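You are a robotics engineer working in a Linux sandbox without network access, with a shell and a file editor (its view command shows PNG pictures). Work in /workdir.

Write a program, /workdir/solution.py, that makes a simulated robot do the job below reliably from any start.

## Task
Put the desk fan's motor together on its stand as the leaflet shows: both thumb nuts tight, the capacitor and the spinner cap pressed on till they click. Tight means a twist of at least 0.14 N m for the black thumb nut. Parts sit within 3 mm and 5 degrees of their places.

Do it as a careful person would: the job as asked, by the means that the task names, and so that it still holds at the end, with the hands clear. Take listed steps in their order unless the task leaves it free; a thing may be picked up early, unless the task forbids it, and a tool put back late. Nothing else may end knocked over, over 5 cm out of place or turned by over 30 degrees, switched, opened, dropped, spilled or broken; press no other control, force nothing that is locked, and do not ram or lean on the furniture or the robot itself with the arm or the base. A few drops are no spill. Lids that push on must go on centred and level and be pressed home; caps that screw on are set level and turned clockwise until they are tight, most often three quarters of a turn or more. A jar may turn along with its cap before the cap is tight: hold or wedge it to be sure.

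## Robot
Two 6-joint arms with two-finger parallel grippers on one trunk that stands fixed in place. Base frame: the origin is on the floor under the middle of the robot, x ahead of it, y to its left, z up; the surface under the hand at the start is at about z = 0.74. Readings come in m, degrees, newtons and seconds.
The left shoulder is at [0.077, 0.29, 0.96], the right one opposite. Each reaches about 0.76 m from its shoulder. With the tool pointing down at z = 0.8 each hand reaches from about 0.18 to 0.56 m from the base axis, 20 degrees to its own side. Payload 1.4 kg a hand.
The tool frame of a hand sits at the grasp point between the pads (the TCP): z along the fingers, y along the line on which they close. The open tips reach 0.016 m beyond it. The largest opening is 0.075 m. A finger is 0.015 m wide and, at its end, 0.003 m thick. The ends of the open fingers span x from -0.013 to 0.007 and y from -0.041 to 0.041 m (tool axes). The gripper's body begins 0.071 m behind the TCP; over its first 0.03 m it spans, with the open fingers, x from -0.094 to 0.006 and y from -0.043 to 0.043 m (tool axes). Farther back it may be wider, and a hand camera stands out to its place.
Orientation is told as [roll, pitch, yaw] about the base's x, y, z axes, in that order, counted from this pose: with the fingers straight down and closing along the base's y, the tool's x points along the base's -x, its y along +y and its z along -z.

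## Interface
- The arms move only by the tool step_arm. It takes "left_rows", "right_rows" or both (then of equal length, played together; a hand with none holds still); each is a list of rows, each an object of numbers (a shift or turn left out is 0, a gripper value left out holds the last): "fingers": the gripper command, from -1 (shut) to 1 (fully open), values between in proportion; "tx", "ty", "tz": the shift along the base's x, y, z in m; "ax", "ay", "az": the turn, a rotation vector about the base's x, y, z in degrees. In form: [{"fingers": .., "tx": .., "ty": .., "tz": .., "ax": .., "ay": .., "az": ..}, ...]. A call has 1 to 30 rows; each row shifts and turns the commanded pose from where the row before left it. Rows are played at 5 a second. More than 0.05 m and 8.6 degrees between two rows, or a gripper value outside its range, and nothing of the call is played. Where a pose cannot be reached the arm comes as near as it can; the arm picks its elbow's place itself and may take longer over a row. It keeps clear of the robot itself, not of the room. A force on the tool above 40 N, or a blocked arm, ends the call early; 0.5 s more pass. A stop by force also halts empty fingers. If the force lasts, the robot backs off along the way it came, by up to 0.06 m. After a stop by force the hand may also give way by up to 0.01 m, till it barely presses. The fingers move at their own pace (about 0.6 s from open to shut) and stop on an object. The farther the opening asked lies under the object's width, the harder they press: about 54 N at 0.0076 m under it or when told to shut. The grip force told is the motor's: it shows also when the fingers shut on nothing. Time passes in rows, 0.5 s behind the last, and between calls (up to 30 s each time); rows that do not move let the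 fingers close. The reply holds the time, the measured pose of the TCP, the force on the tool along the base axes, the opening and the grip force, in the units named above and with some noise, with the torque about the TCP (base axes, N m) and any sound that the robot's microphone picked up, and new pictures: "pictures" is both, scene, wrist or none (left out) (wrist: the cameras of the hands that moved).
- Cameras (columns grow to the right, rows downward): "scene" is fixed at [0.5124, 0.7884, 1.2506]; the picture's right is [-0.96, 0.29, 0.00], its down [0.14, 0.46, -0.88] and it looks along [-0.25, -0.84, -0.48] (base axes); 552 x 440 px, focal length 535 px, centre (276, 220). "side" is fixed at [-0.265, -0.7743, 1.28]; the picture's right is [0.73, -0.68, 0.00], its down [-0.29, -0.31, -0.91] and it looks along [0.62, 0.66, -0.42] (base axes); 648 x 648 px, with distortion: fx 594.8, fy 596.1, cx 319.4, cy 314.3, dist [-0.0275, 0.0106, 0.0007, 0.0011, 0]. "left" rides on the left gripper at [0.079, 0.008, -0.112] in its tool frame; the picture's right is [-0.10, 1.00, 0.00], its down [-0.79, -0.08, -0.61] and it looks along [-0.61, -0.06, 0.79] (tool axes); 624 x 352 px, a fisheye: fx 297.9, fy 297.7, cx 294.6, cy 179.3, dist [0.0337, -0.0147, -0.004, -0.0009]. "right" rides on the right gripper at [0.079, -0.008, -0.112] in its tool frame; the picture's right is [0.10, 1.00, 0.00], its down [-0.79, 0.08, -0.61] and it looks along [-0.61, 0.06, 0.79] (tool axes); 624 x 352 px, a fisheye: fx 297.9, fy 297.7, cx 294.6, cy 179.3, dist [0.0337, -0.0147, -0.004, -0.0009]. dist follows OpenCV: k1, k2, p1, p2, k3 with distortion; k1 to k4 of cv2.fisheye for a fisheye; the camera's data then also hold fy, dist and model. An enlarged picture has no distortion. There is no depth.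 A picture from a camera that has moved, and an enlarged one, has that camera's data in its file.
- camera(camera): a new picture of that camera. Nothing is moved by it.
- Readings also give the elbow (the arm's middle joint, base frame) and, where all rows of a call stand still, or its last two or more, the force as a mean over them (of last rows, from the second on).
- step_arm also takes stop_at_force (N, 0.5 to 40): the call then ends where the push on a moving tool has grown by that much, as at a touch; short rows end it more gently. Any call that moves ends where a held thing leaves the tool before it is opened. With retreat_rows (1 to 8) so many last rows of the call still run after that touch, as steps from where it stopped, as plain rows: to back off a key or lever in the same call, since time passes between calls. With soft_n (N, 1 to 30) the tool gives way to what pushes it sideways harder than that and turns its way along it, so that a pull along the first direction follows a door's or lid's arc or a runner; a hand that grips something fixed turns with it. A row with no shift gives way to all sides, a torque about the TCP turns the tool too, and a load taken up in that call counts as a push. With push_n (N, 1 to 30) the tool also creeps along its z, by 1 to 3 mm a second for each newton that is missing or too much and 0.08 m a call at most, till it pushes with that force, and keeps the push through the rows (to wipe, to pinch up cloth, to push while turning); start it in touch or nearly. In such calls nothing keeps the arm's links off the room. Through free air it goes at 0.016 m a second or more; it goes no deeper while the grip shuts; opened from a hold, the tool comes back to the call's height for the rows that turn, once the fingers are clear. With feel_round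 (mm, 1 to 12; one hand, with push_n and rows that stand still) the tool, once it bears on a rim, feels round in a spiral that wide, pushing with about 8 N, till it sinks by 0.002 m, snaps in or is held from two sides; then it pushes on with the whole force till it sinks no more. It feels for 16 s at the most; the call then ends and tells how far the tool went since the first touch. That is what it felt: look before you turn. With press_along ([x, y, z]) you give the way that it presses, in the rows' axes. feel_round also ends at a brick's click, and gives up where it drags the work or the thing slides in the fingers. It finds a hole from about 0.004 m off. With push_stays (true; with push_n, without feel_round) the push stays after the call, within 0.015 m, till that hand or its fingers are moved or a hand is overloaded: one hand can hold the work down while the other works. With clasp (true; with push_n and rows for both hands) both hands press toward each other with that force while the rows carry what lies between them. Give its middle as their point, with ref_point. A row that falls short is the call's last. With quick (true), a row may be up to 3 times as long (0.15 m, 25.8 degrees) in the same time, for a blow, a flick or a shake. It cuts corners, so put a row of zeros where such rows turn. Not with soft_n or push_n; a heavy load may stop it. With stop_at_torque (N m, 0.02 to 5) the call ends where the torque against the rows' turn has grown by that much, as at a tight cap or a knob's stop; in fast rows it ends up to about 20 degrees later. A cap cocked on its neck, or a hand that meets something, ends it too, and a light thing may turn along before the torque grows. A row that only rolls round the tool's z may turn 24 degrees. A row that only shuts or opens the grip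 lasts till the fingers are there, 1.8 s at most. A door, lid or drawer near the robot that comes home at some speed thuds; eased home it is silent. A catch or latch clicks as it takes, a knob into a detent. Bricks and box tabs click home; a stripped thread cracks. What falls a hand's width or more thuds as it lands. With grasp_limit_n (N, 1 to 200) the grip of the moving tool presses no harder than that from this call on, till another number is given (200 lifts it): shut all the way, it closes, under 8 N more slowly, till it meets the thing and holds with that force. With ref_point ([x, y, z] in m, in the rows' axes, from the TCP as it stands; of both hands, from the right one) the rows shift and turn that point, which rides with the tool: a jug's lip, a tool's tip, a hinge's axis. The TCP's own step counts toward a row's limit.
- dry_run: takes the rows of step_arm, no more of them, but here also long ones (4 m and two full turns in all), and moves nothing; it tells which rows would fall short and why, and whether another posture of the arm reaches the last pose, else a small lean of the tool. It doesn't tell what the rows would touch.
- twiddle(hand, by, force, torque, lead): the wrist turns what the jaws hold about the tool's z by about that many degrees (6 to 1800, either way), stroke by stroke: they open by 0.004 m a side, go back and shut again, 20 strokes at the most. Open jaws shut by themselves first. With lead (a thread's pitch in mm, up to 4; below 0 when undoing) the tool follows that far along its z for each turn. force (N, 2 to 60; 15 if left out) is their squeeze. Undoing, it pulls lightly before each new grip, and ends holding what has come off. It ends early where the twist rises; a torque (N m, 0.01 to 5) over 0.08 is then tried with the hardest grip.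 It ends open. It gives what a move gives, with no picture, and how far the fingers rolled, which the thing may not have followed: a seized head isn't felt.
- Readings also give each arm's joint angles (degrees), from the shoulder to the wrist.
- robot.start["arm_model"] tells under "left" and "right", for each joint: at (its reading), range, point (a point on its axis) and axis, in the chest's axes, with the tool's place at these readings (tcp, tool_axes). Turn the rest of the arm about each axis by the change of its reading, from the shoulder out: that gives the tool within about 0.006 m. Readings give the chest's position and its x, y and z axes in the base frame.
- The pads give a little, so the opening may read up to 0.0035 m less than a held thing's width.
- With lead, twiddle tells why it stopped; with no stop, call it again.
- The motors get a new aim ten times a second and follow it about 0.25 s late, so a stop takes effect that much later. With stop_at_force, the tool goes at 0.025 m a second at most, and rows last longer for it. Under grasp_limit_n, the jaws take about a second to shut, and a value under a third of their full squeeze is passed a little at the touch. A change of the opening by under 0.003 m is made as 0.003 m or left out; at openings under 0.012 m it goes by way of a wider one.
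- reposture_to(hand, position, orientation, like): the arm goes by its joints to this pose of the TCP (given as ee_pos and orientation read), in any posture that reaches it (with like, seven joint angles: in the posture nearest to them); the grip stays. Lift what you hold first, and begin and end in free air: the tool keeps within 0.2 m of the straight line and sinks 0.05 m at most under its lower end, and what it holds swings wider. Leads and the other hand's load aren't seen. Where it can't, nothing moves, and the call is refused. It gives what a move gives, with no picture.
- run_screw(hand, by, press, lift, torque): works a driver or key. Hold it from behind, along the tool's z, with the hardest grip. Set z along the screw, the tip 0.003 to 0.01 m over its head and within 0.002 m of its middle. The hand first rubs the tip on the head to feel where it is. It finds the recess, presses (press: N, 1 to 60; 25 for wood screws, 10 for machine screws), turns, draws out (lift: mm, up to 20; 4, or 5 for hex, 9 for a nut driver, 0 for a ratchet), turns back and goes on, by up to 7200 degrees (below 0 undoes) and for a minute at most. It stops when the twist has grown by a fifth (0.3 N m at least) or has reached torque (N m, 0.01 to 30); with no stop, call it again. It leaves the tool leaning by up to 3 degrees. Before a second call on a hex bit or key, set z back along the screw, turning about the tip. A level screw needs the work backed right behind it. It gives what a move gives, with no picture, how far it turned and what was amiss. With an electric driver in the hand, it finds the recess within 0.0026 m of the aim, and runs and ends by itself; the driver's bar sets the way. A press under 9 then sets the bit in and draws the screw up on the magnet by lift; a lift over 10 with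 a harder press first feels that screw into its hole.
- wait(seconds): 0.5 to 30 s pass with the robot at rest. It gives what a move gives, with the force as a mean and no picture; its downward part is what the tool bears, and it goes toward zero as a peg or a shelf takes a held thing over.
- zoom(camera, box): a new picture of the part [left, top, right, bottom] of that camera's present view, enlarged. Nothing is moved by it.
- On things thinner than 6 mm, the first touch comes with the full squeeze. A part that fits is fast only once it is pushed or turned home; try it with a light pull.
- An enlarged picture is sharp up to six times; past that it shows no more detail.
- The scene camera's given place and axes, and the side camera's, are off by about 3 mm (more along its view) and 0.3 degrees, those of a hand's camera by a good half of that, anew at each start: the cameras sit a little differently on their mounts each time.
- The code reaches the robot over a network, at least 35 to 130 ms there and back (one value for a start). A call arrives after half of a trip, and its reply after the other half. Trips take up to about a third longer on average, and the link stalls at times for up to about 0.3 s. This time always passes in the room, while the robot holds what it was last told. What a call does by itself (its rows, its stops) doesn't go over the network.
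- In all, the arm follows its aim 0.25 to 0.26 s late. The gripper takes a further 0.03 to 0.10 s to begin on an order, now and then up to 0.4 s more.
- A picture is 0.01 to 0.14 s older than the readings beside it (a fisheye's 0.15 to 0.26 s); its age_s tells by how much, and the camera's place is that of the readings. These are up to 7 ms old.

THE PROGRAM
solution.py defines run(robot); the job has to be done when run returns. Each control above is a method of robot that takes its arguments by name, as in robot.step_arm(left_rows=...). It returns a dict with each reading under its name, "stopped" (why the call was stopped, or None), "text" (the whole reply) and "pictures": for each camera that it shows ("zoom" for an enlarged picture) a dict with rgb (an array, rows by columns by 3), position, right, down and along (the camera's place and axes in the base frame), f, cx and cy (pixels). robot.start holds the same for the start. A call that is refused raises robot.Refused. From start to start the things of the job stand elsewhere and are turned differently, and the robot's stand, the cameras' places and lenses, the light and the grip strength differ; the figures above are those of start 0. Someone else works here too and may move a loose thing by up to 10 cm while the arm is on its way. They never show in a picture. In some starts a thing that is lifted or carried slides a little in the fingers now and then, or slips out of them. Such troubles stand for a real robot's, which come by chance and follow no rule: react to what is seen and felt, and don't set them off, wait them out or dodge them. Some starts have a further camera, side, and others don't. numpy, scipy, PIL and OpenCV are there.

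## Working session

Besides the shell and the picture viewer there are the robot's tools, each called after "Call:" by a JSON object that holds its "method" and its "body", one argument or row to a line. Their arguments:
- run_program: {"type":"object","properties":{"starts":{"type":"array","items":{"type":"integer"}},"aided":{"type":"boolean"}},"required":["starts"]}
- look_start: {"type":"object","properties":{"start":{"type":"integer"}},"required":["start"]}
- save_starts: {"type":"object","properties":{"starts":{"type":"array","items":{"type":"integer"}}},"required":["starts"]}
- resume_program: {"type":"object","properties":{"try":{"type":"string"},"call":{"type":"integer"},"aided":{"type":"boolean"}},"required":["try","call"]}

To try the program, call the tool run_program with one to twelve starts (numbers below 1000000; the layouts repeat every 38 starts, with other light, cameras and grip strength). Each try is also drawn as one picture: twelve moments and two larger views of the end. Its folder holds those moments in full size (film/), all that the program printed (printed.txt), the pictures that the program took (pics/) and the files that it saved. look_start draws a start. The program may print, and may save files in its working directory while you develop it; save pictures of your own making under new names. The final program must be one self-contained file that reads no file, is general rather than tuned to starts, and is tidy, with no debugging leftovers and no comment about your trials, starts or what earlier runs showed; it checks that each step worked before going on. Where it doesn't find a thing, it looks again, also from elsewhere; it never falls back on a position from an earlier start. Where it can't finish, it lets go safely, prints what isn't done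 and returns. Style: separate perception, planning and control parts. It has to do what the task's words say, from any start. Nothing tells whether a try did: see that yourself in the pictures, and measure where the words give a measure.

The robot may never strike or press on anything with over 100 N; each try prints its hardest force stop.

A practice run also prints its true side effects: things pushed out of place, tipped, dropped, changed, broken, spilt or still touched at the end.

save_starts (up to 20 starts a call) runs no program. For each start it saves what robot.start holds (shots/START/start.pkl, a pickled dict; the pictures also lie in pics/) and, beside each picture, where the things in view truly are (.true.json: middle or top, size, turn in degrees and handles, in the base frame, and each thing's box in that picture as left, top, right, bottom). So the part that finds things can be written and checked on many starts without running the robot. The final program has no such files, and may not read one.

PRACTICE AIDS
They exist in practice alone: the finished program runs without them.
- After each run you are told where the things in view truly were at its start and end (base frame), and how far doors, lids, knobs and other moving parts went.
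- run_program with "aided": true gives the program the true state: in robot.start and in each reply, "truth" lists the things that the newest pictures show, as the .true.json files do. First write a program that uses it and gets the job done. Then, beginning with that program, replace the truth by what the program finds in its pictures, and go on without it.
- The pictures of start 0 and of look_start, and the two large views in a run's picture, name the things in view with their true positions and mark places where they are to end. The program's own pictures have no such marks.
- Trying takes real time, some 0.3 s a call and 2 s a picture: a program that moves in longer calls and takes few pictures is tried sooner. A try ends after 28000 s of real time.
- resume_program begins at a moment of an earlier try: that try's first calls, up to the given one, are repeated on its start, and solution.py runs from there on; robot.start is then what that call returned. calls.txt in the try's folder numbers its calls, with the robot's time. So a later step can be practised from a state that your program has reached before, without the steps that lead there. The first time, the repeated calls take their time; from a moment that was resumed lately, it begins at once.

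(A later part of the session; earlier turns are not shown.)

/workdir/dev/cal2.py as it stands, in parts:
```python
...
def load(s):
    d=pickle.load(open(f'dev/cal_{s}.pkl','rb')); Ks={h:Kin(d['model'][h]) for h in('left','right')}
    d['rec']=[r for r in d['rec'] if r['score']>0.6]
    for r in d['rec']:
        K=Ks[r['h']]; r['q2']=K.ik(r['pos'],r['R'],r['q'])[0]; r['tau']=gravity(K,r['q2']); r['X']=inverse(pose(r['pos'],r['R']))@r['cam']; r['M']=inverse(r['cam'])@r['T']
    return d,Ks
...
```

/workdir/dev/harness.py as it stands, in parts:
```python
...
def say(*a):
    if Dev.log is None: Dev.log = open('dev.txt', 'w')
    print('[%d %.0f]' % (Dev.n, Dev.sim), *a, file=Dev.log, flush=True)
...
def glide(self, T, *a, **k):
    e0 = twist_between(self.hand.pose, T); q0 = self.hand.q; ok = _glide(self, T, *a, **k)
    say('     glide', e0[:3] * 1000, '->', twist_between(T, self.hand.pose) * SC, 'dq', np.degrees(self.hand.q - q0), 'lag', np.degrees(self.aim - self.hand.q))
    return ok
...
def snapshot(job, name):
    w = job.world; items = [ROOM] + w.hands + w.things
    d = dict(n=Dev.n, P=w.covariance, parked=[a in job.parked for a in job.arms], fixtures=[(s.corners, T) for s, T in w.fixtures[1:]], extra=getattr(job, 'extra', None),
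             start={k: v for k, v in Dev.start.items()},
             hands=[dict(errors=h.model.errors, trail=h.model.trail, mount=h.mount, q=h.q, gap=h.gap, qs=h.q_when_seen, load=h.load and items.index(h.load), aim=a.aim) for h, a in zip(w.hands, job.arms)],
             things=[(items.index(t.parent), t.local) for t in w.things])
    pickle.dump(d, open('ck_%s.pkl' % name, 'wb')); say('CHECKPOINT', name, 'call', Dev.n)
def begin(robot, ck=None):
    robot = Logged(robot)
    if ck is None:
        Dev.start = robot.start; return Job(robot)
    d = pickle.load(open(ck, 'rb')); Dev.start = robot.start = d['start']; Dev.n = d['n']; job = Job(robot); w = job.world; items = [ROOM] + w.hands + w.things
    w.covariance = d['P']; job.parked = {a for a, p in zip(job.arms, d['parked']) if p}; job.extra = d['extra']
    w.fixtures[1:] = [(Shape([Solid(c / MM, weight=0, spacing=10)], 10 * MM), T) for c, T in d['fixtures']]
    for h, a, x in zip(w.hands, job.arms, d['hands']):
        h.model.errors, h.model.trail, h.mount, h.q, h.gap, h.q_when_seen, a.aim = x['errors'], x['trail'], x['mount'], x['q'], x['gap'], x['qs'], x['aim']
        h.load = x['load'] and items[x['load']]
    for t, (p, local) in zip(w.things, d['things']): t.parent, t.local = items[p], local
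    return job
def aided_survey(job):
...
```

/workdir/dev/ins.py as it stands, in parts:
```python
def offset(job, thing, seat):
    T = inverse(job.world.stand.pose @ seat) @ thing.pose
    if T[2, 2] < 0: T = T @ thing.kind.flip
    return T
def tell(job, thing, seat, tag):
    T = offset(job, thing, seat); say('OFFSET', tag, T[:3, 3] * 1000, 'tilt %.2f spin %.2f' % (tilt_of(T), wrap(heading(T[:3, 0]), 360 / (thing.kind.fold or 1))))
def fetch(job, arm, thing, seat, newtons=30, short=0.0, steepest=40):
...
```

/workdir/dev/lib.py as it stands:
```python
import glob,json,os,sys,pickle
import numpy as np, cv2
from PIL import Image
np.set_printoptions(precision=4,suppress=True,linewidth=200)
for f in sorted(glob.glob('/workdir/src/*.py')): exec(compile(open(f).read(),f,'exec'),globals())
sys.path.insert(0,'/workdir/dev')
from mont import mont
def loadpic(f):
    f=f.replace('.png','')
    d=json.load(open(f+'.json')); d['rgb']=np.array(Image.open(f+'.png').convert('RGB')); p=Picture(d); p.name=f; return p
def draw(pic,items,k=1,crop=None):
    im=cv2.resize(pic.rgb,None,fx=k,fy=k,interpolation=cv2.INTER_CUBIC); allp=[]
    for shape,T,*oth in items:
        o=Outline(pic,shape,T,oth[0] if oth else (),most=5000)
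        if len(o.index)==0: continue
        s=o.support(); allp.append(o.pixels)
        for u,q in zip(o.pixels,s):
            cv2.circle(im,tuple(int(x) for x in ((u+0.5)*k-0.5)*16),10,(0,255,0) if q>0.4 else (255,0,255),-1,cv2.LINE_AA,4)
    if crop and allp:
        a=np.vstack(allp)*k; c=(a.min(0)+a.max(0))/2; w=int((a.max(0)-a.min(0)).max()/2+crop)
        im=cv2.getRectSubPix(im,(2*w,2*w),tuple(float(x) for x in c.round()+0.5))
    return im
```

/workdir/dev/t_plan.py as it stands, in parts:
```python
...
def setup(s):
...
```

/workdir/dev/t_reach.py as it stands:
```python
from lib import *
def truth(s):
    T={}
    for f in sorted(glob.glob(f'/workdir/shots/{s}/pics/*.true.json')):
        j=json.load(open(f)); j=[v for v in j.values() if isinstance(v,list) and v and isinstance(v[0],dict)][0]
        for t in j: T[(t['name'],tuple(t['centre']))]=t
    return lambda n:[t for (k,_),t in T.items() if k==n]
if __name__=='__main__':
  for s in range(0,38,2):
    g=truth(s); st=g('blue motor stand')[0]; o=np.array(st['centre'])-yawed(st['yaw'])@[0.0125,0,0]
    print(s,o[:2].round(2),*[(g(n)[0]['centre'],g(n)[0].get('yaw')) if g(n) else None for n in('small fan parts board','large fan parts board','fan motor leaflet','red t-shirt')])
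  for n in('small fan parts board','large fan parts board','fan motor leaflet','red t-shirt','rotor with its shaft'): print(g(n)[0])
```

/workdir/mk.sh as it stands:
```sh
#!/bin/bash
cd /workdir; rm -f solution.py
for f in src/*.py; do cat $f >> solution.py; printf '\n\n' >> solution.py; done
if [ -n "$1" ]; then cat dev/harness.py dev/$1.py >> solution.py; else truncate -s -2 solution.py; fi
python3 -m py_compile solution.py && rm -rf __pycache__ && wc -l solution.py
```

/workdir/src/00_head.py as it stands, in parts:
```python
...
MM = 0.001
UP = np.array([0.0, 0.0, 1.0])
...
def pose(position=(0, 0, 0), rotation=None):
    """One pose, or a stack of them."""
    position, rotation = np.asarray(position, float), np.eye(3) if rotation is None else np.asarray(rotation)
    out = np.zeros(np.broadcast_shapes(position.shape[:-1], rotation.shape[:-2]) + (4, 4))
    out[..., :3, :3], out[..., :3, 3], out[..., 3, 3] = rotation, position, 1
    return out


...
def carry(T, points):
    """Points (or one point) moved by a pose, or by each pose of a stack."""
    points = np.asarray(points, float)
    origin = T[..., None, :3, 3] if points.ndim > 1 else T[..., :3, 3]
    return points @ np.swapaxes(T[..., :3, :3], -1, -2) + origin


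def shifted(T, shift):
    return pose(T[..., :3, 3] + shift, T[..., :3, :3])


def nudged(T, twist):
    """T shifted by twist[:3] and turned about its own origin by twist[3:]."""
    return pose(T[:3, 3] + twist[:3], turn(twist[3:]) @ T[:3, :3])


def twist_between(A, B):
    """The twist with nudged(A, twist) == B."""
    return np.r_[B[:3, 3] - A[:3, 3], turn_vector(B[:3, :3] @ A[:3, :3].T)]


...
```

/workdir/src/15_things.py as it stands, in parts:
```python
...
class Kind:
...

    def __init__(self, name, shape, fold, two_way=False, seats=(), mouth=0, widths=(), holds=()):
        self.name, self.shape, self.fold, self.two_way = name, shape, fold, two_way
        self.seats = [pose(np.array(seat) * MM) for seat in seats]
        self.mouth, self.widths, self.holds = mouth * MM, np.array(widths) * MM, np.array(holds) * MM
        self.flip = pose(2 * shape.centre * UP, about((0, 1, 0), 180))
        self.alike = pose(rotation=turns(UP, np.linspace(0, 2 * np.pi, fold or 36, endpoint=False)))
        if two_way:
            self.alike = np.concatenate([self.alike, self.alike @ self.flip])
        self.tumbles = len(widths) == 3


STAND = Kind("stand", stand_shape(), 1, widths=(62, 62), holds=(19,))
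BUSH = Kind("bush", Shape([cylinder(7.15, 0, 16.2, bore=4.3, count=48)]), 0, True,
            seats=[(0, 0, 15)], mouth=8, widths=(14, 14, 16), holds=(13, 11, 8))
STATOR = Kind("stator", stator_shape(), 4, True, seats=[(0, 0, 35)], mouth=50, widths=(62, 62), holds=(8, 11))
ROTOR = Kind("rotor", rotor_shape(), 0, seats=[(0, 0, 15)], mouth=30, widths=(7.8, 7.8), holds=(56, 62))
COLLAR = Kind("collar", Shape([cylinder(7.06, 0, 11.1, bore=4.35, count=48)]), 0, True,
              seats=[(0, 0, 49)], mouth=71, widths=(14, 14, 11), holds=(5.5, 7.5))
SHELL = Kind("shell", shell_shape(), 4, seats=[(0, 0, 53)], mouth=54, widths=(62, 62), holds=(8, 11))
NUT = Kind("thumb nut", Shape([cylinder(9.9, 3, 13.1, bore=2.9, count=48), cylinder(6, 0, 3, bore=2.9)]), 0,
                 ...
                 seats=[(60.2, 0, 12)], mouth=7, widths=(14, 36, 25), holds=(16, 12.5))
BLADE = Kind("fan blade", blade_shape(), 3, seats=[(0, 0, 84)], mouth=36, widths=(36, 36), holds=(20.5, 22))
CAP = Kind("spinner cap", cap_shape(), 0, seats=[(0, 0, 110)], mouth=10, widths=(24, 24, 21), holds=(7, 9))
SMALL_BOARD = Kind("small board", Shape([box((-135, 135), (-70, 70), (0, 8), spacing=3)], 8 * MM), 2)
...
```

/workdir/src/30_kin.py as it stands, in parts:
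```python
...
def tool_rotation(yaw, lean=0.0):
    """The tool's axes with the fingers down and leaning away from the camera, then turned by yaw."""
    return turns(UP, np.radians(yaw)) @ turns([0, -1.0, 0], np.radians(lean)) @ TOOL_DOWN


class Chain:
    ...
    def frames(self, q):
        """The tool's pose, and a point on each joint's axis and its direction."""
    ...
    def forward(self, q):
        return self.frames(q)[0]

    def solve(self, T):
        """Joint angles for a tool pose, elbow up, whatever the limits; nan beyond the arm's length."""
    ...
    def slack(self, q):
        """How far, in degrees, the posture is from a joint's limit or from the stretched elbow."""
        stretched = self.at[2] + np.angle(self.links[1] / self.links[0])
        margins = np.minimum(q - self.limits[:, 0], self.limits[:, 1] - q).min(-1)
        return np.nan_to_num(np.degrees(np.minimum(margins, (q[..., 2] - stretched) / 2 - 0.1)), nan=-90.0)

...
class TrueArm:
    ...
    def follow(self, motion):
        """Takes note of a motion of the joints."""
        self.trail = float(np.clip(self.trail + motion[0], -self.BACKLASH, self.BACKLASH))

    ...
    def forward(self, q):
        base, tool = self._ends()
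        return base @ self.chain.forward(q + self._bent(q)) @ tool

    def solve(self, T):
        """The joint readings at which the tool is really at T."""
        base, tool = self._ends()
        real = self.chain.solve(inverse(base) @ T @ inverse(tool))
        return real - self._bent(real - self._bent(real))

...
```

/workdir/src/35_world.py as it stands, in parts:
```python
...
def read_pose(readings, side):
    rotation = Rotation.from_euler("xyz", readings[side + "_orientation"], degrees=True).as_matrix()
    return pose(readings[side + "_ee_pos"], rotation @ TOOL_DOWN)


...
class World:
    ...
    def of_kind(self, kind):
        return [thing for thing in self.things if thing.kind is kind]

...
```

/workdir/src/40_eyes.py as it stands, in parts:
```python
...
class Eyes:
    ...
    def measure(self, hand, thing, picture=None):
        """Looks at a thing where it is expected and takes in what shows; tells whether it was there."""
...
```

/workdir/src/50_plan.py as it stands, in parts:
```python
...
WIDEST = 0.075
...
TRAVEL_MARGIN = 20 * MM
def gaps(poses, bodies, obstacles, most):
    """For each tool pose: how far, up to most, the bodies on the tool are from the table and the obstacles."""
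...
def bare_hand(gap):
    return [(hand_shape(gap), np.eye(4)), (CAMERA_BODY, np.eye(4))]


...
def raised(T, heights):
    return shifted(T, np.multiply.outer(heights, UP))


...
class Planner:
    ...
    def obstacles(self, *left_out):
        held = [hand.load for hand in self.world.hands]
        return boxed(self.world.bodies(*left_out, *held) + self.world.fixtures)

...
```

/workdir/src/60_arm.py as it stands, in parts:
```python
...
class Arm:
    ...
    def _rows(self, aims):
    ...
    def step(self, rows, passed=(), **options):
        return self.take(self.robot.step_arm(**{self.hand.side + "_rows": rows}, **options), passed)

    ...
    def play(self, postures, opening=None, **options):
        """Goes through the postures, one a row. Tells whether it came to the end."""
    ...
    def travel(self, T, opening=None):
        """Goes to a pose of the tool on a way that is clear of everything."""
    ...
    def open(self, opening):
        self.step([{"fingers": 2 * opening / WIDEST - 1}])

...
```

View /workdir/v/a.png

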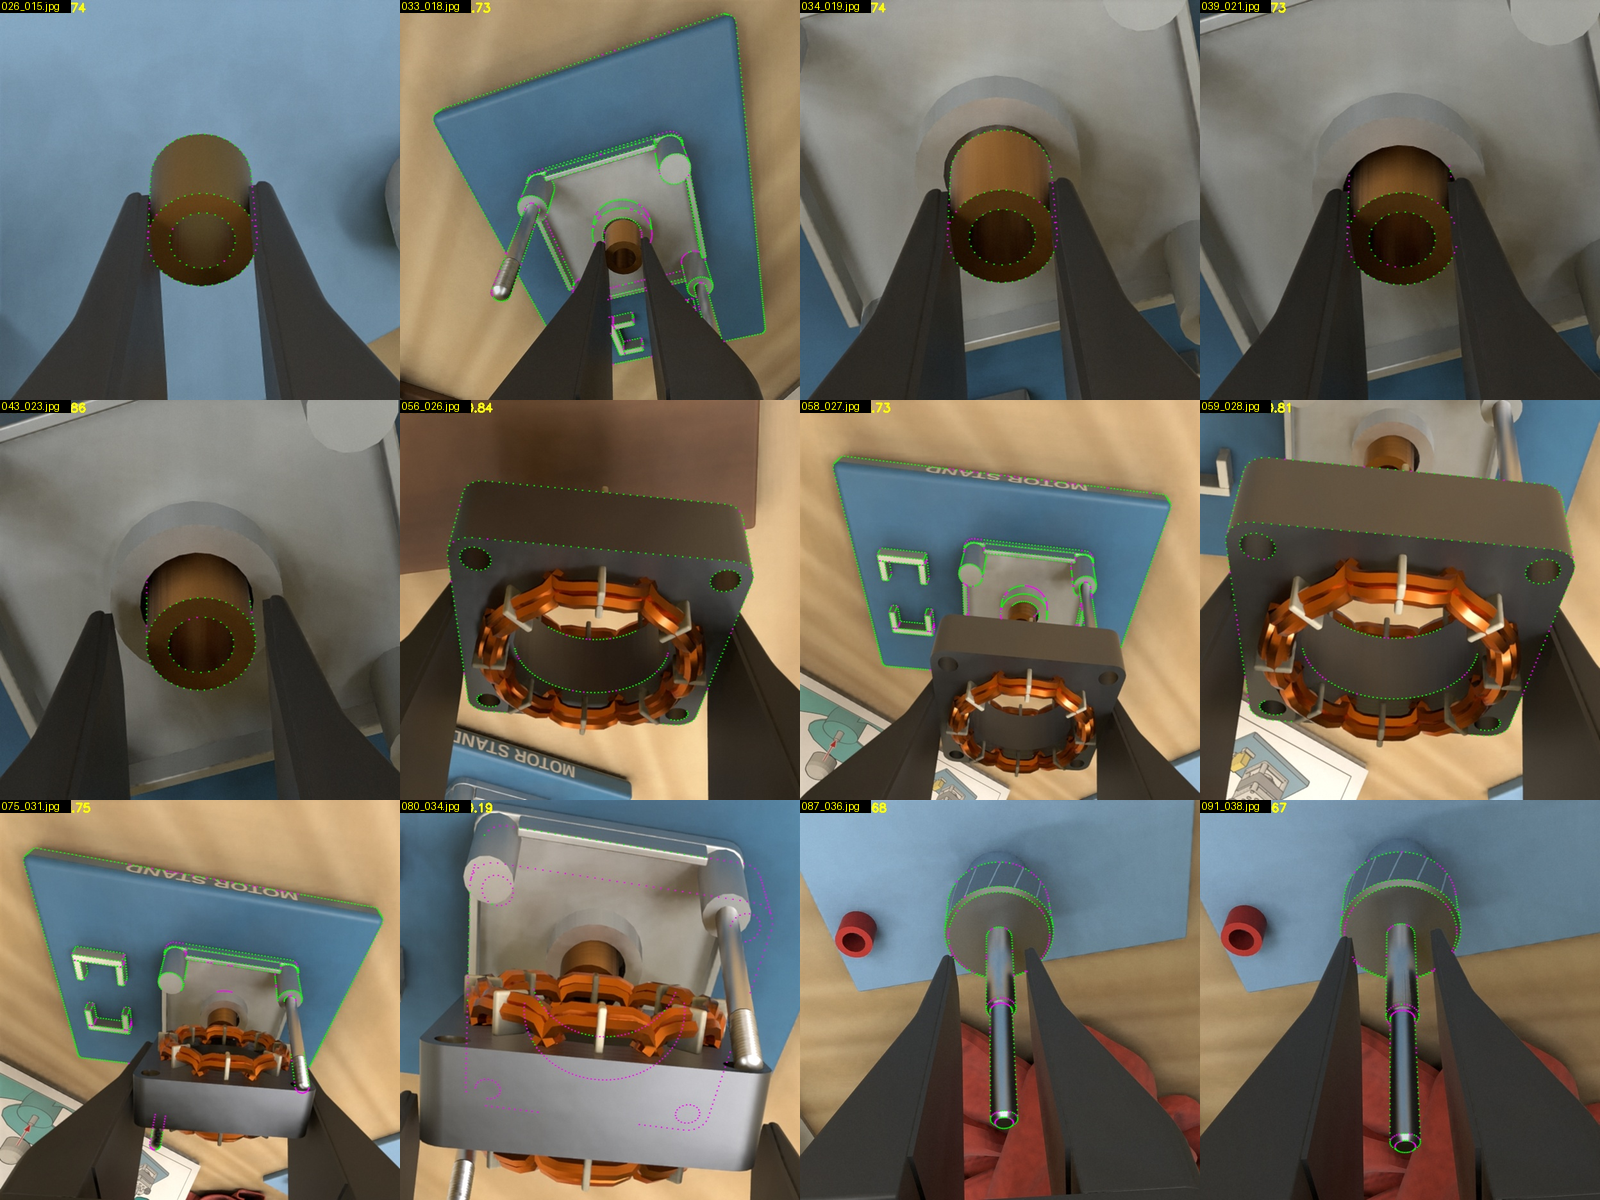

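```bash
cd /workdir && export OMP_NUM_THREADS=1 && cat > dev/x5.py <<'E'
@guarded
def run(robot):
    job = begin(robot); w, e, P = job.world, job.eyes, job.planner; L, R = job.arms; out = []; rng = np.random.default_rng(0)
    aided_survey(job); h = L.hand; board = w.boards[0]
    def rec(tag):
        r = L.step([{}] * 4); out.append((tag, h.q, L.aim.copy(), np.r_[r['left_force'], r['left_moment']]))
    spots = [carry(board.pose, (x, y, 0.008)) for x in np.arange(-.08, .01, .01) for y in np.arange(-.04, .05, .01)]
    spots = [pose(c + UP * 0.03, tool_rotation(0)) for c in spots]; room = gaps(np.array(spots), bare_hand(0.01), P.obstacles(board), 0.05); T = spots[int(np.argmax(room))]
    L.travel(raised(T, 0.06), 0.02); L.open(0.0); rec('free')
    for k in range(14):
        L.play([h.q + rng.normal(size=6) * np.radians([2, 1, 1, 2, 3, 4])]); rec('free')
    L.glide(T); L.glide(raised(T, -0.014)); q = h.q
    def aim(a): rows = L._rows(np.linspace(L.aim, a, 5)[1:]); L.aim = a; L.step(rows)
    Tq, pts, axes = h.chain.frames(q); tip = carry(Tq, (0, 0, 0.016)); J = np.cross(axes, tip - pts)
    K = np.array([80, 80, 80, 40, 10, 10.])
    for F in ((0, 0, -4), (0, 0, -8), (0, 0, -14), (3, 0, -14), (-3, 0, -14), (0, 3, -14), (0, -3, -14), (0, 0, -22), (0, 0, -28), (0, 0, -10), (0, 0, 0)):
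        aim(q + J @ np.array(F) / K); rec(F); say('want', F, 'moved', (carry(h.chain.forward(h.q), (0, 0, .016)) - tip) * 1000, np.degrees(h.q - q))
    L.glide(raised(T, 0.03)); pickle.dump(out, open('out.pkl', 'wb'))
E
./mk.sh x5
```

```text
1588 solution.py
```

Call:
{"method": "run_program", "body": {
  "starts": [31,12],
  "aided": true
}}

```text
start 31: the program ran to its end; ended at 105 s after 72 calls; force stops 0; side effects: none; picture: runs/013_start31/film.png
truly, at the start (base frame, m): blue motor stand middle [0.446, 0.037, 0.783], turned -47.0 degrees; bronze bush middle [0.429, 0.322, 0.756], turned 159.0 degrees; wound stator middle [0.335, -0.134, 0.765], turned 160.0 degrees; rotor with its shaft middle [0.51, 0.324, 0.804], turned -87.0 degrees; red fibre collar middle [0.521, 0.268, 0.753], turned -105.0 degrees; front motor shell middle [0.281, -0.337, 0.755], turned -72.0 degrees; teal fan blade middle [0.462, -0.237, 0.761], turned -95.0 degrees; black thumb nut middle [0.256, 0.371, 0.746], turned -121.0 degrees; black thumb nut middle [0.289, 0.269, 0.754], turned 44.0 degrees; yellow run capacitor middle [0.334, 0.266, 0.755], turned -30.0 degrees; white spinner cap middle [0.405, 0.366, 0.758], turned -146.0 degrees; small fan parts board middle [0.415, 0.319, 0.752], turned -87.0 degrees; large fan parts board middle [0.418, -0.225, 0.744], turned -95.0 degrees; fan motor leaflet middle [0.686, -0.016, 0.873], turned -89.0 degrees; red t-shirt middle [0.691, 0.339, 0.772], its own corners (two of the hem, then the upper outer ends) [[0.687, 0.418, 0.741], [0.695, 0.346, 0.741], [0.593, 0.29, 0.741], [0.768, 0.394, 0.741]], the middle of its top edge [0.669, 0.256, 0.745], 20% lying open
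truly, at the end (base frame, m): blue motor stand middle [0.446, 0.037, 0.783], turned -47.0 degrees; bronze bush middle [0.429, 0.322, 0.756], turned 159.0 degrees; wound stator middle [0.335, -0.134, 0.765], turned 160.0 degrees; rotor with its shaft middle [0.51, 0.324, 0.804], turned -87.0 degrees; red fibre collar middle [0.52, 0.268, 0.753], turned -105.0 degrees; front motor shell middle [0.281, -0.337, 0.755], turned -72.0 degrees; teal fan blade middle [0.462, -0.237, 0.761], turned -95.0 degrees; black thumb nut middle [0.256, 0.371, 0.746], turned -121.0 degrees; black thumb nut middle [0.289, 0.269, 0.754], turned 44.0 degrees; yellow run capacitor middle [0.333, 0.266, 0.755], turned -30.0 degrees; white spinner cap middle [0.404, 0.366, 0.758], turned -146.0 degrees; small fan parts board middle [0.415, 0.32, 0.752], turned -87.0 degrees; mug middle [0.07, -0.61, 0.847], turned 110.0 degrees; red t-shirt middle [0.691, 0.339, 0.772], its own corners (two of the hem, then the upper outer ends) [[0.687, 0.418, 0.741], [0.695, 0.346, 0.741], [0.593, 0.29, 0.741], [0.768, 0.394, 0.741]], the middle of its top edge [0.669, 0.256, 0.745], 20% lying open; large fan parts board middle [0.418, -0.225, 0.744], turned -95.0 degrees; fan motor leaflet middle [0.686, -0.016, 0.873], turned -89.0 degrees
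calls 72 sim 104.7 real 171 cpu 20

start 12: the program ran to its end; ended at 105 s after 72 calls; force stops 0; side effects: none; picture: runs/013_start12/film.png
truly, at the start (base frame, m): blue motor stand middle [0.38, 0.087, 0.783], turned 176.0 degrees; bronze bush middle [0.36, 0.221, 0.756], turned -60.0 degrees; wound stator middle [0.272, -0.237, 0.765], turned -112.0 degrees; rotor with its shaft middle [0.461, 0.268, 0.804], turned -94.0 degrees; red fibre collar middle [0.439, 0.318, 0.753], turned 8.0 degrees; front motor shell middle [0.281, -0.375, 0.758], turned -78.0 degrees; teal fan blade middle [0.433, -0.312, 0.761], turned -178.0 degrees; black thumb nut middle [0.209, 0.35, 0.746], turned -40.0 degrees; black thumb nut middle [0.218, 0.237, 0.746], turned 84.0 degrees; yellow run capacitor middle [0.268, 0.256, 0.755], turned -20.0 degrees; white spinner cap middle [0.3, 0.337, 0.758], turned -94.0 degrees; small fan parts board middle [0.366, 0.274, 0.752], turned -94.0 degrees; red t-shirt middle [0.641, 0.289, 0.772], its own corners (two of the hem, then the upper outer ends) [[0.637, 0.368, 0.741], [0.645, 0.296, 0.741], [0.543, 0.24, 0.741], [0.718, 0.344, 0.741]], the middle of its top edge [0.619, 0.205, 0.745], 20% lying open; large fan parts board middle [0.371, -0.307, 0.744], turned -92.0 degrees; fan motor leaflet middle [0.637, -0.063, 0.873], turned -89.0 degrees; steel test chassis middle [0.53, 0.15, 1.391], turned -90.0 degrees
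truly, at the end (base frame, m): blue motor stand middle [0.38, 0.087, 0.783], turned 176.0 degrees; bronze bush middle [0.359, 0.221, 0.756], turned -60.0 degrees; wound stator middle [0.272, -0.237, 0.765], turned -112.0 degrees; rotor with its shaft middle [0.461, 0.268, 0.804], turned -94.0 degrees; red fibre collar middle [0.439, 0.318, 0.753], turned 8.0 degrees; front motor shell middle [0.281, -0.375, 0.758], turned -78.0 degrees; teal fan blade middle [0.433, -0.312, 0.761], turned -178.0 degrees; black thumb nut middle [0.209, 0.35, 0.746], turned -40.0 degrees; black thumb nut middle [0.218, 0.237, 0.746], turned 84.0 degrees; yellow run capacitor middle [0.268, 0.256, 0.755], turned -14.0 degrees; white spinner cap middle [0.3, 0.337, 0.758], turned -94.0 degrees; small fan parts board middle [0.366, 0.274, 0.752], turned -94.0 degrees; large fan parts board middle [0.371, -0.307, 0.744], turned -92.0 degrees; red t-shirt middle [0.641, 0.289, 0.772], its own corners (two of the hem, then the upper outer ends) [[0.637, 0.368, 0.741], [0.645, 0.296, 0.741], [0.543, 0.24, 0.741], [0.718, 0.344, 0.741]], the middle of its top edge [0.619, 0.205, 0.745], 20% lying open; mug middle [0.02, -0.66, 0.847], turned 110.0 degrees
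calls 72 sim 105.2 real 165 cpu 19
```

```bash
cd /workdir && export OMP_NUM_THREADS=1 && cat > dev/t_kp.py <<'E'
from t_plan import *
np.set_printoptions(precision=2)
for s in (31,12):
    w=setup(s); ch=w.hands[0].chain; X=[];Y=[]
    for tag,q,aim,W in pickle.load(open(f'/workdir/runs/013_start{s}/out.pkl','rb')):
        T,pts,axes=ch.frames(q); J=np.c_[np.cross(axes,T[:3,3]-pts),axes]; tau=-J@W
        X.append(np.degrees(aim-q)); Y.append(tau)
        if s==31: print(tag,X[-1],tau,W)
    X=np.array(X);Y=np.array(Y)
    for j in range(6):
        A=np.c_[np.radians(X[:,j]),np.ones(len(X))]; c=np.linalg.lstsq(A,Y[:,j],rcond=None)[0]; print(j,c,np.std(A@c-Y[:,j]).round(3))
E
python3 dev/t_kp.py; grep want runs/013_start31/dev.txt runs/013_start12/dev.txt -h
```

```text
free [-0.24  0.29  0.12 -0.14 -0.37 -0.35] [-0.24  0.27 -0.3  -0.47  0.13 -0.05] [-1.6  -0.7   1.6   0.01  0.01  0.02]
free [ 0.09 -0.55 -0.07  0.13 -0.37  0.01] [ 0.21  0.13  0.51  0.37 -0.18  0.07] [ 1.6   0.7  -0.2   0.05  0.01 -0.05]
free [ 0.16  0.69 -0.61  0.18 -0.25  0.  ] [-0.16  0.16 -0.33 -0.42  0.1  -0.03] [-1.5  -0.3   1.2   0.    0.01  0.01]
free [-0.02 -0.37 -0.7  -0.07 -0.46 -0.08] [ 0.1  -0.07 -0.04  0.03 -0.08  0.02] [ 0.    0.3  -0.3   0.02 -0.02  0.  ]
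free [ 0.14  0.75  0.05 -0.47 -0.48  0.28] [ 0.1  -0.1  -0.34 -0.25 -0.11  0.04] [-1.    0.5   0.1   0.03  0.   -0.02]
free [ 0.01  0.64 -0.3  -0.45 -0.35  0.35] [-0.09 -0.42 -0.81 -0.47 -0.07  0.05] [-2.    0.2  -0.5   0.04  0.01 -0.04]
free [-0.24 -0.7  -0.22 -0.12  0.36  0.43] [ 0.01 -0.78 -0.58  0.02 -0.1   0.11] [-0.5   0.3  -2.4  -0.03 -0.02 -0.07]
free [-0.12 -0.56  0.37 -0.08 -0.18  0.49] [ 0.28  0.05  0.83  0.72 -0.1   0.01] [ 2.8   0.5  -1.   -0.02 -0.02 -0.01]
free [ 0.3   1.07  0.03 -0.07  0.44  0.6 ] [ 0.17  0.34  0.24 -0.03 -0.04  0.01] [0.2 0.5 1.1 0.  0.  0. ]
free [ 0.22  0.35  0.28 -0.35  0.13  0.44] [0.09 0.4  0.48 0.14 0.03 0.  ] [ 1.    0.1   1.   -0.02  0.03 -0.02]
free [-0.1   0.29  0.11  0.44 -0.27 -0.42] [-0.29 -0.15 -0.29 -0.15  0.07 -0.03] [-0.8  -0.8  -0.2   0.05 -0.01  0.01]
free [-0.13 -1.01  0.29 -0.16  0.32 -0.11] [ 0.19 -0.02  0.53  0.46 -0.06 -0.03] [ 1.9   0.2  -0.9  -0.02  0.03  0.01]
free [ 0.19  0.69  0.23 -0.14  0.37  0.28] [-0.03  0.22  0.2   0.03  0.08  0.01] [ 0.3  -0.1   0.6  -0.04  0.01 -0.02]
free [ 0.04 -0.9   0.3  -0.48 -0.43  0.4 ] [ 0.45 -0.02  0.66  0.57 -0.22 -0.04] [ 2.4   0.6  -1.2   0.02  0.02  0.03]
free [ 0.06  0.56  0.22 -0.41 -0.41 -0.36] [-0.09  0.05 -0.43 -0.45  0.04 -0.03] [-1.4   0.1   1.2   0.05  0.05  0.02]
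(0, 0, -4) [ 0.21  0.76  0.2  -0.05  0.33  0.08] [-0.32  0.77 -0.01 -0.4   0.2  -0.06] [-1.3  -1.    3.2   0.   -0.07  0.02]
(0, 0, -8) [ 0.11  1.46  0.77 -0.52  0.48  0.04] [-0.18  1.86  0.73 -0.4   0.12 -0.02] [-0.5  -0.5   6.4   0.02 -0.07 -0.01]
(0, 0, -14) [ 0.11  2.71  1.28 -0.92  0.73 -0.02] [-0.12  3.71  2.23 -0.11  0.21 -0.03] [ 1.5  -0.5  11.1  -0.04 -0.14  0.  ]
(3, 0, -14) [ 0.02  2.02  0.78 -2.39  0.78 -0.03] [ 0.12  2.4   0.63 -0.76  0.01  0.05] [-1.6   0.6   8.8  -0.03 -0.12 -0.03]
(-3, 0, -14) [ 0.08  3.3   1.92  0.28  0.5  -0.12] [0.12 5.08 3.48 0.22 0.1  0.01] [ 3.4   0.2  14.3  -0.04 -0.21 -0.02]
(0, 3, -14) [-0.54  2.87  1.1  -0.74  3.26 -0.85] [-0.75  3.37  1.65 -0.4   0.55 -0.11] [ 0.   -2.4  10.8  -0.08 -0.17  0.  ]
(0, -3, -14) [ 0.44  2.67  1.27 -1.08 -2.38  0.5 ] [ 0.56  3.46  1.88 -0.25 -0.34  0.08] [ 0.8   1.8  10.7   0.13 -0.18 -0.02]
(0, 0, -22) [-0.07  4.27  2.13 -1.75  0.82 -0.17] [-0.21  5.65  2.97 -0.52  0.25 -0.  ] [ 0.9  -0.6  17.7  -0.02 -0.26 -0.04]
(0, 0, -28) [-0.05  5.4   2.79 -2.38  1.09 -0.2 ] [ 0.08  7.05  3.68 -0.7   0.14 -0.03] [ 1.2   0.1  22.2   0.   -0.29  0.02]
(0, 0, -10) [-0.13  1.8   1.11 -0.98  0.21 -0.02] [ 0.03  3.03  1.84 -0.08  0.1  -0.01] [ 1.3   0.    9.   -0.04 -0.12  0.  ]
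(0, 0, 0) [ 0.06 -0.28  0.19 -0.23 -0.18  0.06] [-0.14  0.28  0.21  0.04  0.07 -0.07] [ 0.2  -0.6   0.7   0.04 -0.03  0.04]
0 [39.91 -0.02] 0.221
1 [70.42  0.08] 0.664
2 [80.53  0.02] 0.417
3 [16.54  0.02] 0.313
4 [8.96 0.01] 0.097
5 [ 5.11 -0.01] 0.039
0 [20.8  -0.01] 0.171
1 [69.28  0.13] 0.617
2 [84.64 -0.18] 0.492
3 [9.73 0.01] 0.391
4 [ 6.39 -0.01] 0.106
5 [2.37 0.  ] 0.038
[51 76] want (0, 0, -4) moved [-0.4   0.97 -1.1 ] [-0.21  0.08  0.19 -0.27 -0.09 -0.11]
[53 78] want (0, 0, -8) moved [-0.23  0.7  -1.3 ] [-0.11  0.23 -0.01 -0.12 -0.   -0.11]
[55 81] want (0, 0, -14) moved [-0.43  1.03 -1.6 ] [-0.11  0.24  0.06 -0.19  0.1  -0.11]
[57 84] want (3, 0, -14) moved [ 0.01  1.05 -1.5 ] [-0.08  0.48 -0.35  0.19  0.18 -0.08]
[59 86] want (-3, 0, -14) moved [-1.33  0.86 -1.6 ] [-0.03  0.1   0.32 -0.31  0.19 -0.03]
[61 89] want (0, 3, -14) moved [-0.8   2.99 -1.61] [-0.13  0.1   0.28 -0.33  0.7  -0.03]
[63 92] want (0, -3, -14) moved [-0.86 -1.07 -1.5 ] [ 0.23  0.26  0.02 -0.08  0.08  0.13]
[65 94] want (0, 0, -22) moved [-1.09  1.24 -1.9 ] [ 0.07  0.37 -0.03 -0.    0.48 -0.04]
[67 97] want (0, 0, -28) moved [-1.64  1.67 -2.3 ] [ 0.05  0.51 -0.11  0.15  0.57 -0.06]
[69 100] want (0, 0, -10) moved [-0.79  0.61 -1.1 ] [ 0.13  0.31 -0.15  0.18  0.38 -0.08]
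[71 103] want (0, 0, 0) moved [-0.59  0.95 -0.8 ] [-0.06  0.28 -0.19  0.23  0.18 -0.06]
[51 76] want (0, 0, -4) moved [-0.8 -0.2 -0.8] [ 0.07  0.03  0.23 -0.26 -0.   -0.03]
[53 78] want (0, 0, -8) moved [-1.06  0.   -1.1 ] [ 0.01  0.2   0.09 -0.1  -0.03  0.01]
[55 81] want (0, 0, -14) moved [-1.06  0.33 -1.7 ] [-0.    0.31  0.12 -0.22  0.07  0.1 ]
[57 84] want (3, 0, -14) moved [-0.51  1.06 -1.2 ] [-0.11  0.46 -0.26  0.23  0.15 -0.01]
[59 87] want (-3, 0, -14) moved [-1.84  0.1  -1.7 ] [-0.01  0.44 -0.02  0.08 -0.07 -0.01]
[61 90] want (0, 3, -14) moved [-1.31  2.11 -1.6 ] [-0.18  0.41 -0.03  0.07  0.34  0.02]
[63 92] want (0, -3, -14) moved [-1.51 -1.51 -1.5 ] [ 0.07  0.37  0.   -0.03 -0.45 -0.03]
[65 95] want (0, 0, -22) moved [-1.44  0.7  -2.  ] [-0.15  0.54 -0.08  0.04 -0.07 -0.05]
[67 98] want (0, 0, -28) moved [-2.7   0.83 -2.7 ] [-0.09  0.64  0.03  0.03  0.01  0.01]
[69 101] want (0, 0, -10) moved [-1.14  0.   -1.2 ] [-0.02  0.45 -0.22  0.27 -0.06  0.08]
[71 103] want (0, 0, 0) moved [-0.91 -0.1  -0.3 ] [-0.    0.24 -0.21  0.36 -0.05  0.1 ]
```

```bash
cd /workdir && export OMP_NUM_THREADS=1 && cat > src/60_arm.py <<'E'
# ======================================================================================
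# Control
# ======================================================================================

STIFFNESS = np.array([80.0, 80.0, 80.0, 10.0, 10.0, 10.0])
STICKING = np.radians([0.19, 0.6, 0.33, 0.15, 0.26, 0.2])
HAIR, SCATTER = np.radians(0.06), np.radians(0.2)
LONGEST_ROW, WIDEST_TURN = 0.045, np.radians(7.8)


class Blocked(Exception):
    """An arm could not go where it was sent."""


class Arm:
    """Moves one arm. Its joints are springs (N m a radian) that stick, so the aim is kept ahead of each
    joint by what it sticks and by what it gives under the load. The aim itself cannot be read: it is
    reckoned from the rows and put right by how far the joints miss their goals in free air."""

    def __init__(self, robot, hand, planner):
        self.robot, self.hand, self.planner = robot, hand, planner
        self.aim, self.aim_doubt = hand.q.copy(), np.full(6, SCATTER ** 2)
        self.sticking = STICKING.copy()
        self.text = ""

    def take(self, reply, passed=()):
        """Takes in the readings of a reply; passed are the postures on the way there."""
        hand = self.hand
        q = hand.chain.solve(read_pose(reply, hand.side))
        for motion in np.diff([hand.q, *passed, q], axis=0):
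            hand.model.follow(motion)
        hand.q, hand.gap, self.text = q, reply[hand.side + "_finger_gap"], reply["text"]
        return reply

    def lose_aim(self):
        self.aim, self.aim_doubt = self.hand.q.copy(), np.full(6, np.radians(1) ** 2)

    def step(self, rows, passed=(), **options):
        return self.take(self.robot.step_arm(**{self.hand.side + "_rows": rows}, **options), passed)

    def _send(self, aims, passed=(), opening=None):
        """Takes the aim through these postures, one a row."""
        poses, rows = self.hand.chain.forward(np.vstack([self.aim, *aims])), []
        for twist in map(twist_between, poses, poses[1:]):
            count = 1 + int(max(np.linalg.norm(twist[:3]) / 0.049, np.linalg.norm(twist[3:]) / np.radians(8.5)))
            values = np.r_[twist[:3], np.degrees(twist[3:])] / count
            rows += [dict(zip(("tx", "ty", "tz", "ax", "ay", "az"), values.tolist())) for _ in range(count)]
        rows.append({})
        if opening is not None:
            rows[0]["fingers"] = 2 * opening / WIDEST - 1
        heard = ""
        for first in range(0, len(rows), 30):
            reply = self.step(rows[first:first + 30], passed[first:first + 30][:-2])
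            self.text = heard = heard + self.text
            if reply["stopped"] or "out of reach" in reply["text"]:
                self.lose_aim()
                raise Blocked("the arm was stopped")
        self.aim = aims[-1].copy()

    def _give(self, q, push=0.0):
        """How far the joints give when the tool bears its load and pushes down with so many newtons."""
        load = self.hand.load
        T, points, axes = self.hand.chain.frames(q)
        point = carry(T @ load.local, load.shape.centre * UP) if load else carry(T, (0, 0, 0.016))
        return np.cross(axes, point - points) @ UP * ((load.kind.weight if load else 0) - push) / STIFFNESS

    def play(self, postures, opening=None, touching=False):
        """Goes through the postures, one a row."""
        hand = self.hand
        at, way, aims = hand.q, np.zeros(6), []
        for q in postures:
            moves = np.abs(q - at) > HAIR
            way, at = np.where(moves, np.sign(q - at), way), np.where(moves, q, at)
            aims.append(q + way * self.sticking + self._give(q))
            aims[-1][0] += abs(way[0]) * (way[0] * hand.model.BACKLASH - hand.model.trail)
        goal = aims[-1] - way * self.sticking - self._give(postures[-1])
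        self._send(aims, postures if len(postures) > 4 else (), opening)
        if not touching:
            miss, gain = goal - hand.q, self.aim_doubt / (self.aim_doubt + SCATTER ** 2)
            self.aim -= gain * miss
            self.aim_doubt = self.aim_doubt * (1 - np.abs(way) * gain) + (SCATTER / 5) ** 2
            self.sticking += 0.1 * (1 - gain) * way * np.clip(miss, -2 * SCATTER, 2 * SCATTER)

    def postures(self, poses):
        postures = self.hand.model.solve(np.asarray(poses))
        if np.any(self.hand.chain.slack(postures) < 0):
            raise Blocked("out of reach")
        return postures

    def glide(self, T, step=10 * MM, **options):
        """Goes along the straight line to a pose of the tool."""
        start = self.hand.pose
        twist = twist_between(start, T)
        count = 1 + int(max(np.linalg.norm(twist[:3]) / step, np.linalg.norm(twist[3:]) / np.radians(4)))
        self.play(self.postures([nudged(start, twist * k / count) for k in range(1, count + 1)]), **options)

    def settle(self, T, tolerance, point=(0, 0, 0.01), tries=4):
        """Corrects until the point (in the tool's frame) is where the pose T would have it."""
        for _ in range(tries):
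            if np.linalg.norm((carry(self.hand.pose, point) - carry(T, point)) * (1, 1, 0.7)) < tolerance:
                break
            self.glide(T)

    def travel(self, T, opening=None):
        """Goes to a pose of the tool on a way that is clear of everything."""
        hand = self.hand
        route = self.planner.route(hand, self.postures(T), max(hand.gap, opening or 0))
        if not route:
            raise Blocked("no clear way")
        path, room = route
        poses = hand.chain.forward(path)
        twists = np.array(list(map(twist_between, poses, poses[1:])))
        pace = np.clip(0.2 + room[1:] / (1.5 * TRAVEL_MARGIN), 0.25, 1)
        rows = np.maximum(np.linalg.norm(twists[:, :3], axis=1) / LONGEST_ROW,
                          np.linalg.norm(twists[:, 3:], axis=1) / WIDEST_TURN) / pace
        clock = np.r_[0, np.cumsum(rows + 1e-6)]
        ticks = np.linspace(0, max(clock[-1] - 0.3, 0), 1 + int(np.ceil(clock[-1])))[1:].tolist() + [clock[-1]]
        self.play(np.array([np.interp(ticks, clock, joint) for joint in path.T]).T, opening)

    def press(self, q, newtons):
        """Pushes straight down from the posture q, by 3 N more with each row."""
        aim = q + self._give(q, newtons)
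        count = 1 + int(np.abs(aim - self.aim).max() / np.abs(self._give(q, 3) - self._give(q)).max())
        self._send(np.linspace(self.aim, aim, count + 1)[1:])

    def relax(self):
        """Takes the aim back to where the arm is, so that it neither bears nor presses."""
        self._send(np.linspace(self.aim, self.hand.q, 2 + int(np.abs(self.aim - self.hand.q).max() / 0.04))[1:])

    def open(self, opening):
        self.step([{"fingers": 2 * opening / WIDEST - 1}])

    def shut(self, newtons):
        self.step([{"fingers": -1.0}], grasp_limit_n=newtons)
E
python3 - <<'E'
p='/workdir/src/15_things.py'; s=open(p).read()
s=s.replace("widths=(), holds=()):","widths=(), holds=(), weight=0.1):").replace("self.name, self.shape, self.fold, self.two_way = name, shape, fold, two_way","self.name, self.shape, self.fold, self.two_way, self.weight = name, shape, fold, two_way, weight")
s=s.replace("seats=[(0, 0, 15)], mouth=8,","seats=[(0, 0, 18)], mouth=5,").replace("mouth=50, widths=(62, 62), holds=(8, 11))","mouth=50, widths=(62, 62), holds=(8, 11),\n              weight=2.0)")
s=s.replace("seats=[(0, 0, 15)], mouth=30, widths=(7.8, 7.8), holds=(56, 62))","seats=[(0, 0, 18)], mouth=27, widths=(8, 8), holds=(56, 62), weight=1.0)")
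s=s.replace("seats=[(0, 0, 49)], mouth=71","seats=[(0, 0, 52.2)], mouth=71").replace("seats=[(0, 0, 53)], mouth=54, widths=(62, 62), holds=(8, 11))","seats=[(0, 0, 53)], mouth=57, widths=(62, 62), holds=(8, 11), weight=0.4)")
s=s.replace("seats=[(0, 0, 84)], mouth=36, widths=(36, 36), holds=(20.5, 22))","seats=[(0, 0, 86.5)], mouth=36.5, widths=(36, 36), holds=(20.5, 22),\n             weight=0.3)").replace("seats=[(0, 0, 110)]","seats=[(0, 0, 113)]")
s=s.replace("widths=(62, 62), holds=(19,))","widths=(62, 62), holds=(19,), weight=0)")
open(p,'w').write(s)
p='/workdir/dev/harness.py'; s=open(p).read()
s=s.replace("aim=a.aim)","aim=a.aim, ad=a.aim_doubt, st=a.sticking)").replace("        h.load = x['load']","        a.aim_doubt, a.sticking = x['ad'], x['st']\n        h.load = x['load']")
s=s.replace("'lag', np.degrees(self.aim - self.hand.q))","'lag', np.degrees(self.aim - self.hand.q), 'st', np.degrees(self.sticking))")
open(p,'w').write(s)
E
cat > dev/x6.py <<'E'
exec(open('/workdir/dev/ins.py').read())
@guarded
def run(robot):
    job = begin(robot); w, e, P = job.world, job.eyes, job.planner; L, R = job.arms
    aided_survey(job); snapshot(job, 'survey'); rng = np.random.default_rng(0)
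    arm = L; h = arm.hand; th = w.of_kind(BUSH)[0]; seat = BUSH.seats[0]
    goal, r = fetch(job, arm, th, seat, 40); snapshot(job, 'over_bush')
    m = BUSH.mouth
    for k in range(16):
        a = rng.uniform(0, 6.3); off = np.array([np.cos(a), np.sin(a), 0]) * (0, 1.5, 0, 2)[k % 4] * MM
        g = lambda z: shifted(goal(z), off)
        arm.glide(g(m + 3 * MM)); arm.settle(g(m + 3 * MM), 1.2 * MM, th.local[:3, 3], 2)
        arm.glide(g(m - 6 * MM), 12 * MM, touching=True); tell(job, th, seat, 'PECK %d off %.1f' % (k, np.linalg.norm(off) * 1000))
        z = offset(job, th, seat)[2, 3]
        if z > m - 2.5 * MM:
            n = np.arange(24); rad = (1 + 4 * n / 23) * MM
            ps = [shifted(g(z - 2 * MM), rr * np.array([np.cos(i * 1.05), np.sin(i * 1.05), 0])) for i, rr in zip(n, rad)]
            arm.play(arm.postures(ps + [g(z - 3 * MM), g(m - 6 * MM)]), touching=True); tell(job, th, seat, '   STIR')
        arm.glide(raised(h.pose, 10 * MM))
        if k % 4 == 3: e.measure(h, w.stand); e.measure(h, th)
E
./mk.sh x6
```

```text
1607 solution.py
```

Call:
{"method": "run_program", "body": {
  "starts": [31,12],
  "aided": true
}}

```text
start 31: the program ran to its end; ended at 204 s after 119 calls; force stops 0; side effects: fan bush is still touched; picture: runs/014_start31/film.png
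truly, at the start (base frame, m): blue motor stand middle [0.446, 0.037, 0.783], turned -47.0 degrees; bronze bush middle [0.429, 0.322, 0.756], turned 159.0 degrees; wound stator middle [0.335, -0.134, 0.765], turned 160.0 degrees; rotor with its shaft middle [0.51, 0.324, 0.804], turned -87.0 degrees; red fibre collar middle [0.521, 0.268, 0.753], turned -105.0 degrees; front motor shell middle [0.281, -0.337, 0.755], turned -72.0 degrees; teal fan blade middle [0.462, -0.237, 0.761], turned -95.0 degrees; black thumb nut middle [0.256, 0.371, 0.746], turned -121.0 degrees; black thumb nut middle [0.289, 0.269, 0.754], turned 44.0 degrees; yellow run capacitor middle [0.334, 0.266, 0.755], turned -30.0 degrees; white spinner cap middle [0.405, 0.366, 0.758], turned -146.0 degrees; small fan parts board middle [0.415, 0.319, 0.752], turned -87.0 degrees; large fan parts board middle [0.418, -0.225, 0.744], turned -95.0 degrees; fan motor leaflet middle [0.686, -0.016, 0.873], turned -89.0 degrees; red t-shirt middle [0.691, 0.339, 0.772], its own corners (two of the hem, then the upper outer ends) [[0.687, 0.418, 0.741], [0.695, 0.346, 0.741], [0.593, 0.29, 0.741], [0.768, 0.394, 0.741]], the middle of its top edge [0.669, 0.256, 0.745], 20% lying open
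truly, at the end (base frame, m): blue motor stand middle [0.446, 0.037, 0.783], turned -47.0 degrees; bronze bush middle [0.439, 0.044, 0.779], turned 59.0 degrees; wound stator middle [0.335, -0.134, 0.765], turned 160.0 degrees; rotor with its shaft middle [0.51, 0.324, 0.804], turned -87.0 degrees; red fibre collar middle [0.521, 0.268, 0.753], turned -105.0 degrees; front motor shell middle [0.281, -0.337, 0.755], turned -72.0 degrees; teal fan blade middle [0.462, -0.237, 0.761], turned -95.0 degrees; black thumb nut middle [0.256, 0.371, 0.746], turned -121.0 degrees; black thumb nut middle [0.289, 0.269, 0.754], turned 44.0 degrees; yellow run capacitor middle [0.334, 0.266, 0.755], turned -30.0 degrees; white spinner cap middle [0.405, 0.366, 0.758], turned -146.0 degrees; fan motor leaflet middle [0.686, -0.016, 0.873], turned -89.0 degrees; large fan parts board middle [0.418, -0.225, 0.744], turned -95.0 degrees; small fan parts board middle [0.415, 0.319, 0.752], turned -87.0 degrees; mug middle [0.07, -0.61, 0.847], turned 110.0 degrees; red t-shirt middle [0.691, 0.339, 0.772], its own corners (two of the hem, then the upper outer ends) [[0.687, 0.418, 0.741], [0.695, 0.346, 0.741], [0.593, 0.29, 0.741], [0.768, 0.394, 0.741]], the middle of its top edge [0.669, 0.256, 0.745], 20% lying open
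calls 119 sim 203.3 real 371 cpu 31

start 12: the program ran to its end; ended at 205 s after 117 calls; force stops 0; side effects: fan bush is still touched; picture: runs/014_start12/film.png
truly, at the start (base frame, m): blue motor stand middle [0.38, 0.087, 0.783], turned 176.0 degrees; bronze bush middle [0.36, 0.221, 0.756], turned -60.0 degrees; wound stator middle [0.272, -0.237, 0.765], turned -112.0 degrees; rotor with its shaft middle [0.461, 0.268, 0.804], turned -94.0 degrees; red fibre collar middle [0.439, 0.318, 0.753], turned 8.0 degrees; front motor shell middle [0.281, -0.375, 0.758], turned -78.0 degrees; teal fan blade middle [0.433, -0.312, 0.761], turned -178.0 degrees; black thumb nut middle [0.209, 0.35, 0.746], turned -40.0 degrees; black thumb nut middle [0.218, 0.237, 0.746], turned 84.0 degrees; yellow run capacitor middle [0.268, 0.256, 0.755], turned -20.0 degrees; white spinner cap middle [0.3, 0.337, 0.758], turned -94.0 degrees; small fan parts board middle [0.366, 0.274, 0.752], turned -94.0 degrees; red t-shirt middle [0.641, 0.289, 0.772], its own corners (two of the hem, then the upper outer ends) [[0.637, 0.368, 0.741], [0.645, 0.296, 0.741], [0.543, 0.24, 0.741], [0.718, 0.344, 0.741]], the middle of its top edge [0.619, 0.205, 0.745], 20% lying open; large fan parts board middle [0.371, -0.307, 0.744], turned -92.0 degrees; fan motor leaflet middle [0.637, -0.063, 0.873], turned -89.0 degrees; steel test chassis middle [0.53, 0.15, 1.391], turned -90.0 degrees
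truly, at the end (base frame, m): blue motor stand middle [0.38, 0.087, 0.783], turned 176.0 degrees; bronze bush middle [0.393, 0.088, 0.781], turned -85.0 degrees; wound stator middle [0.272, -0.237, 0.765], turned -112.0 degrees; rotor with its shaft middle [0.461, 0.268, 0.804], turned -94.0 degrees; red fibre collar middle [0.439, 0.318, 0.753], turned 8.0 degrees; front motor shell middle [0.281, -0.375, 0.758], turned -78.0 degrees; teal fan blade middle [0.433, -0.312, 0.761], turned -178.0 degrees; black thumb nut middle [0.209, 0.35, 0.746], turned -40.0 degrees; black thumb nut middle [0.218, 0.237, 0.746], turned 84.0 degrees; yellow run capacitor middle [0.268, 0.256, 0.755], turned -7.0 degrees; white spinner cap middle [0.3, 0.337, 0.758], turned -94.0 degrees; small fan parts board middle [0.366, 0.274, 0.752], turned -94.0 degrees; fan motor leaflet middle [0.637, -0.063, 0.873], turned -89.0 degrees; large fan parts board middle [0.371, -0.307, 0.744], turned -92.0 degrees; red t-shirt middle [0.641, 0.289, 0.772], its own corners (two of the hem, then the upper outer ends) [[0.637, 0.368, 0.741], [0.645, 0.296, 0.741], [0.543, 0.24, 0.741], [0.718, 0.344, 0.741]], the middle of its top edge [0.619, 0.205, 0.745], 20% lying open; mug middle [0.02, -0.66, 0.847], turned 110.0 degrees
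calls 117 sim 204.6 real 372 cpu 29
```

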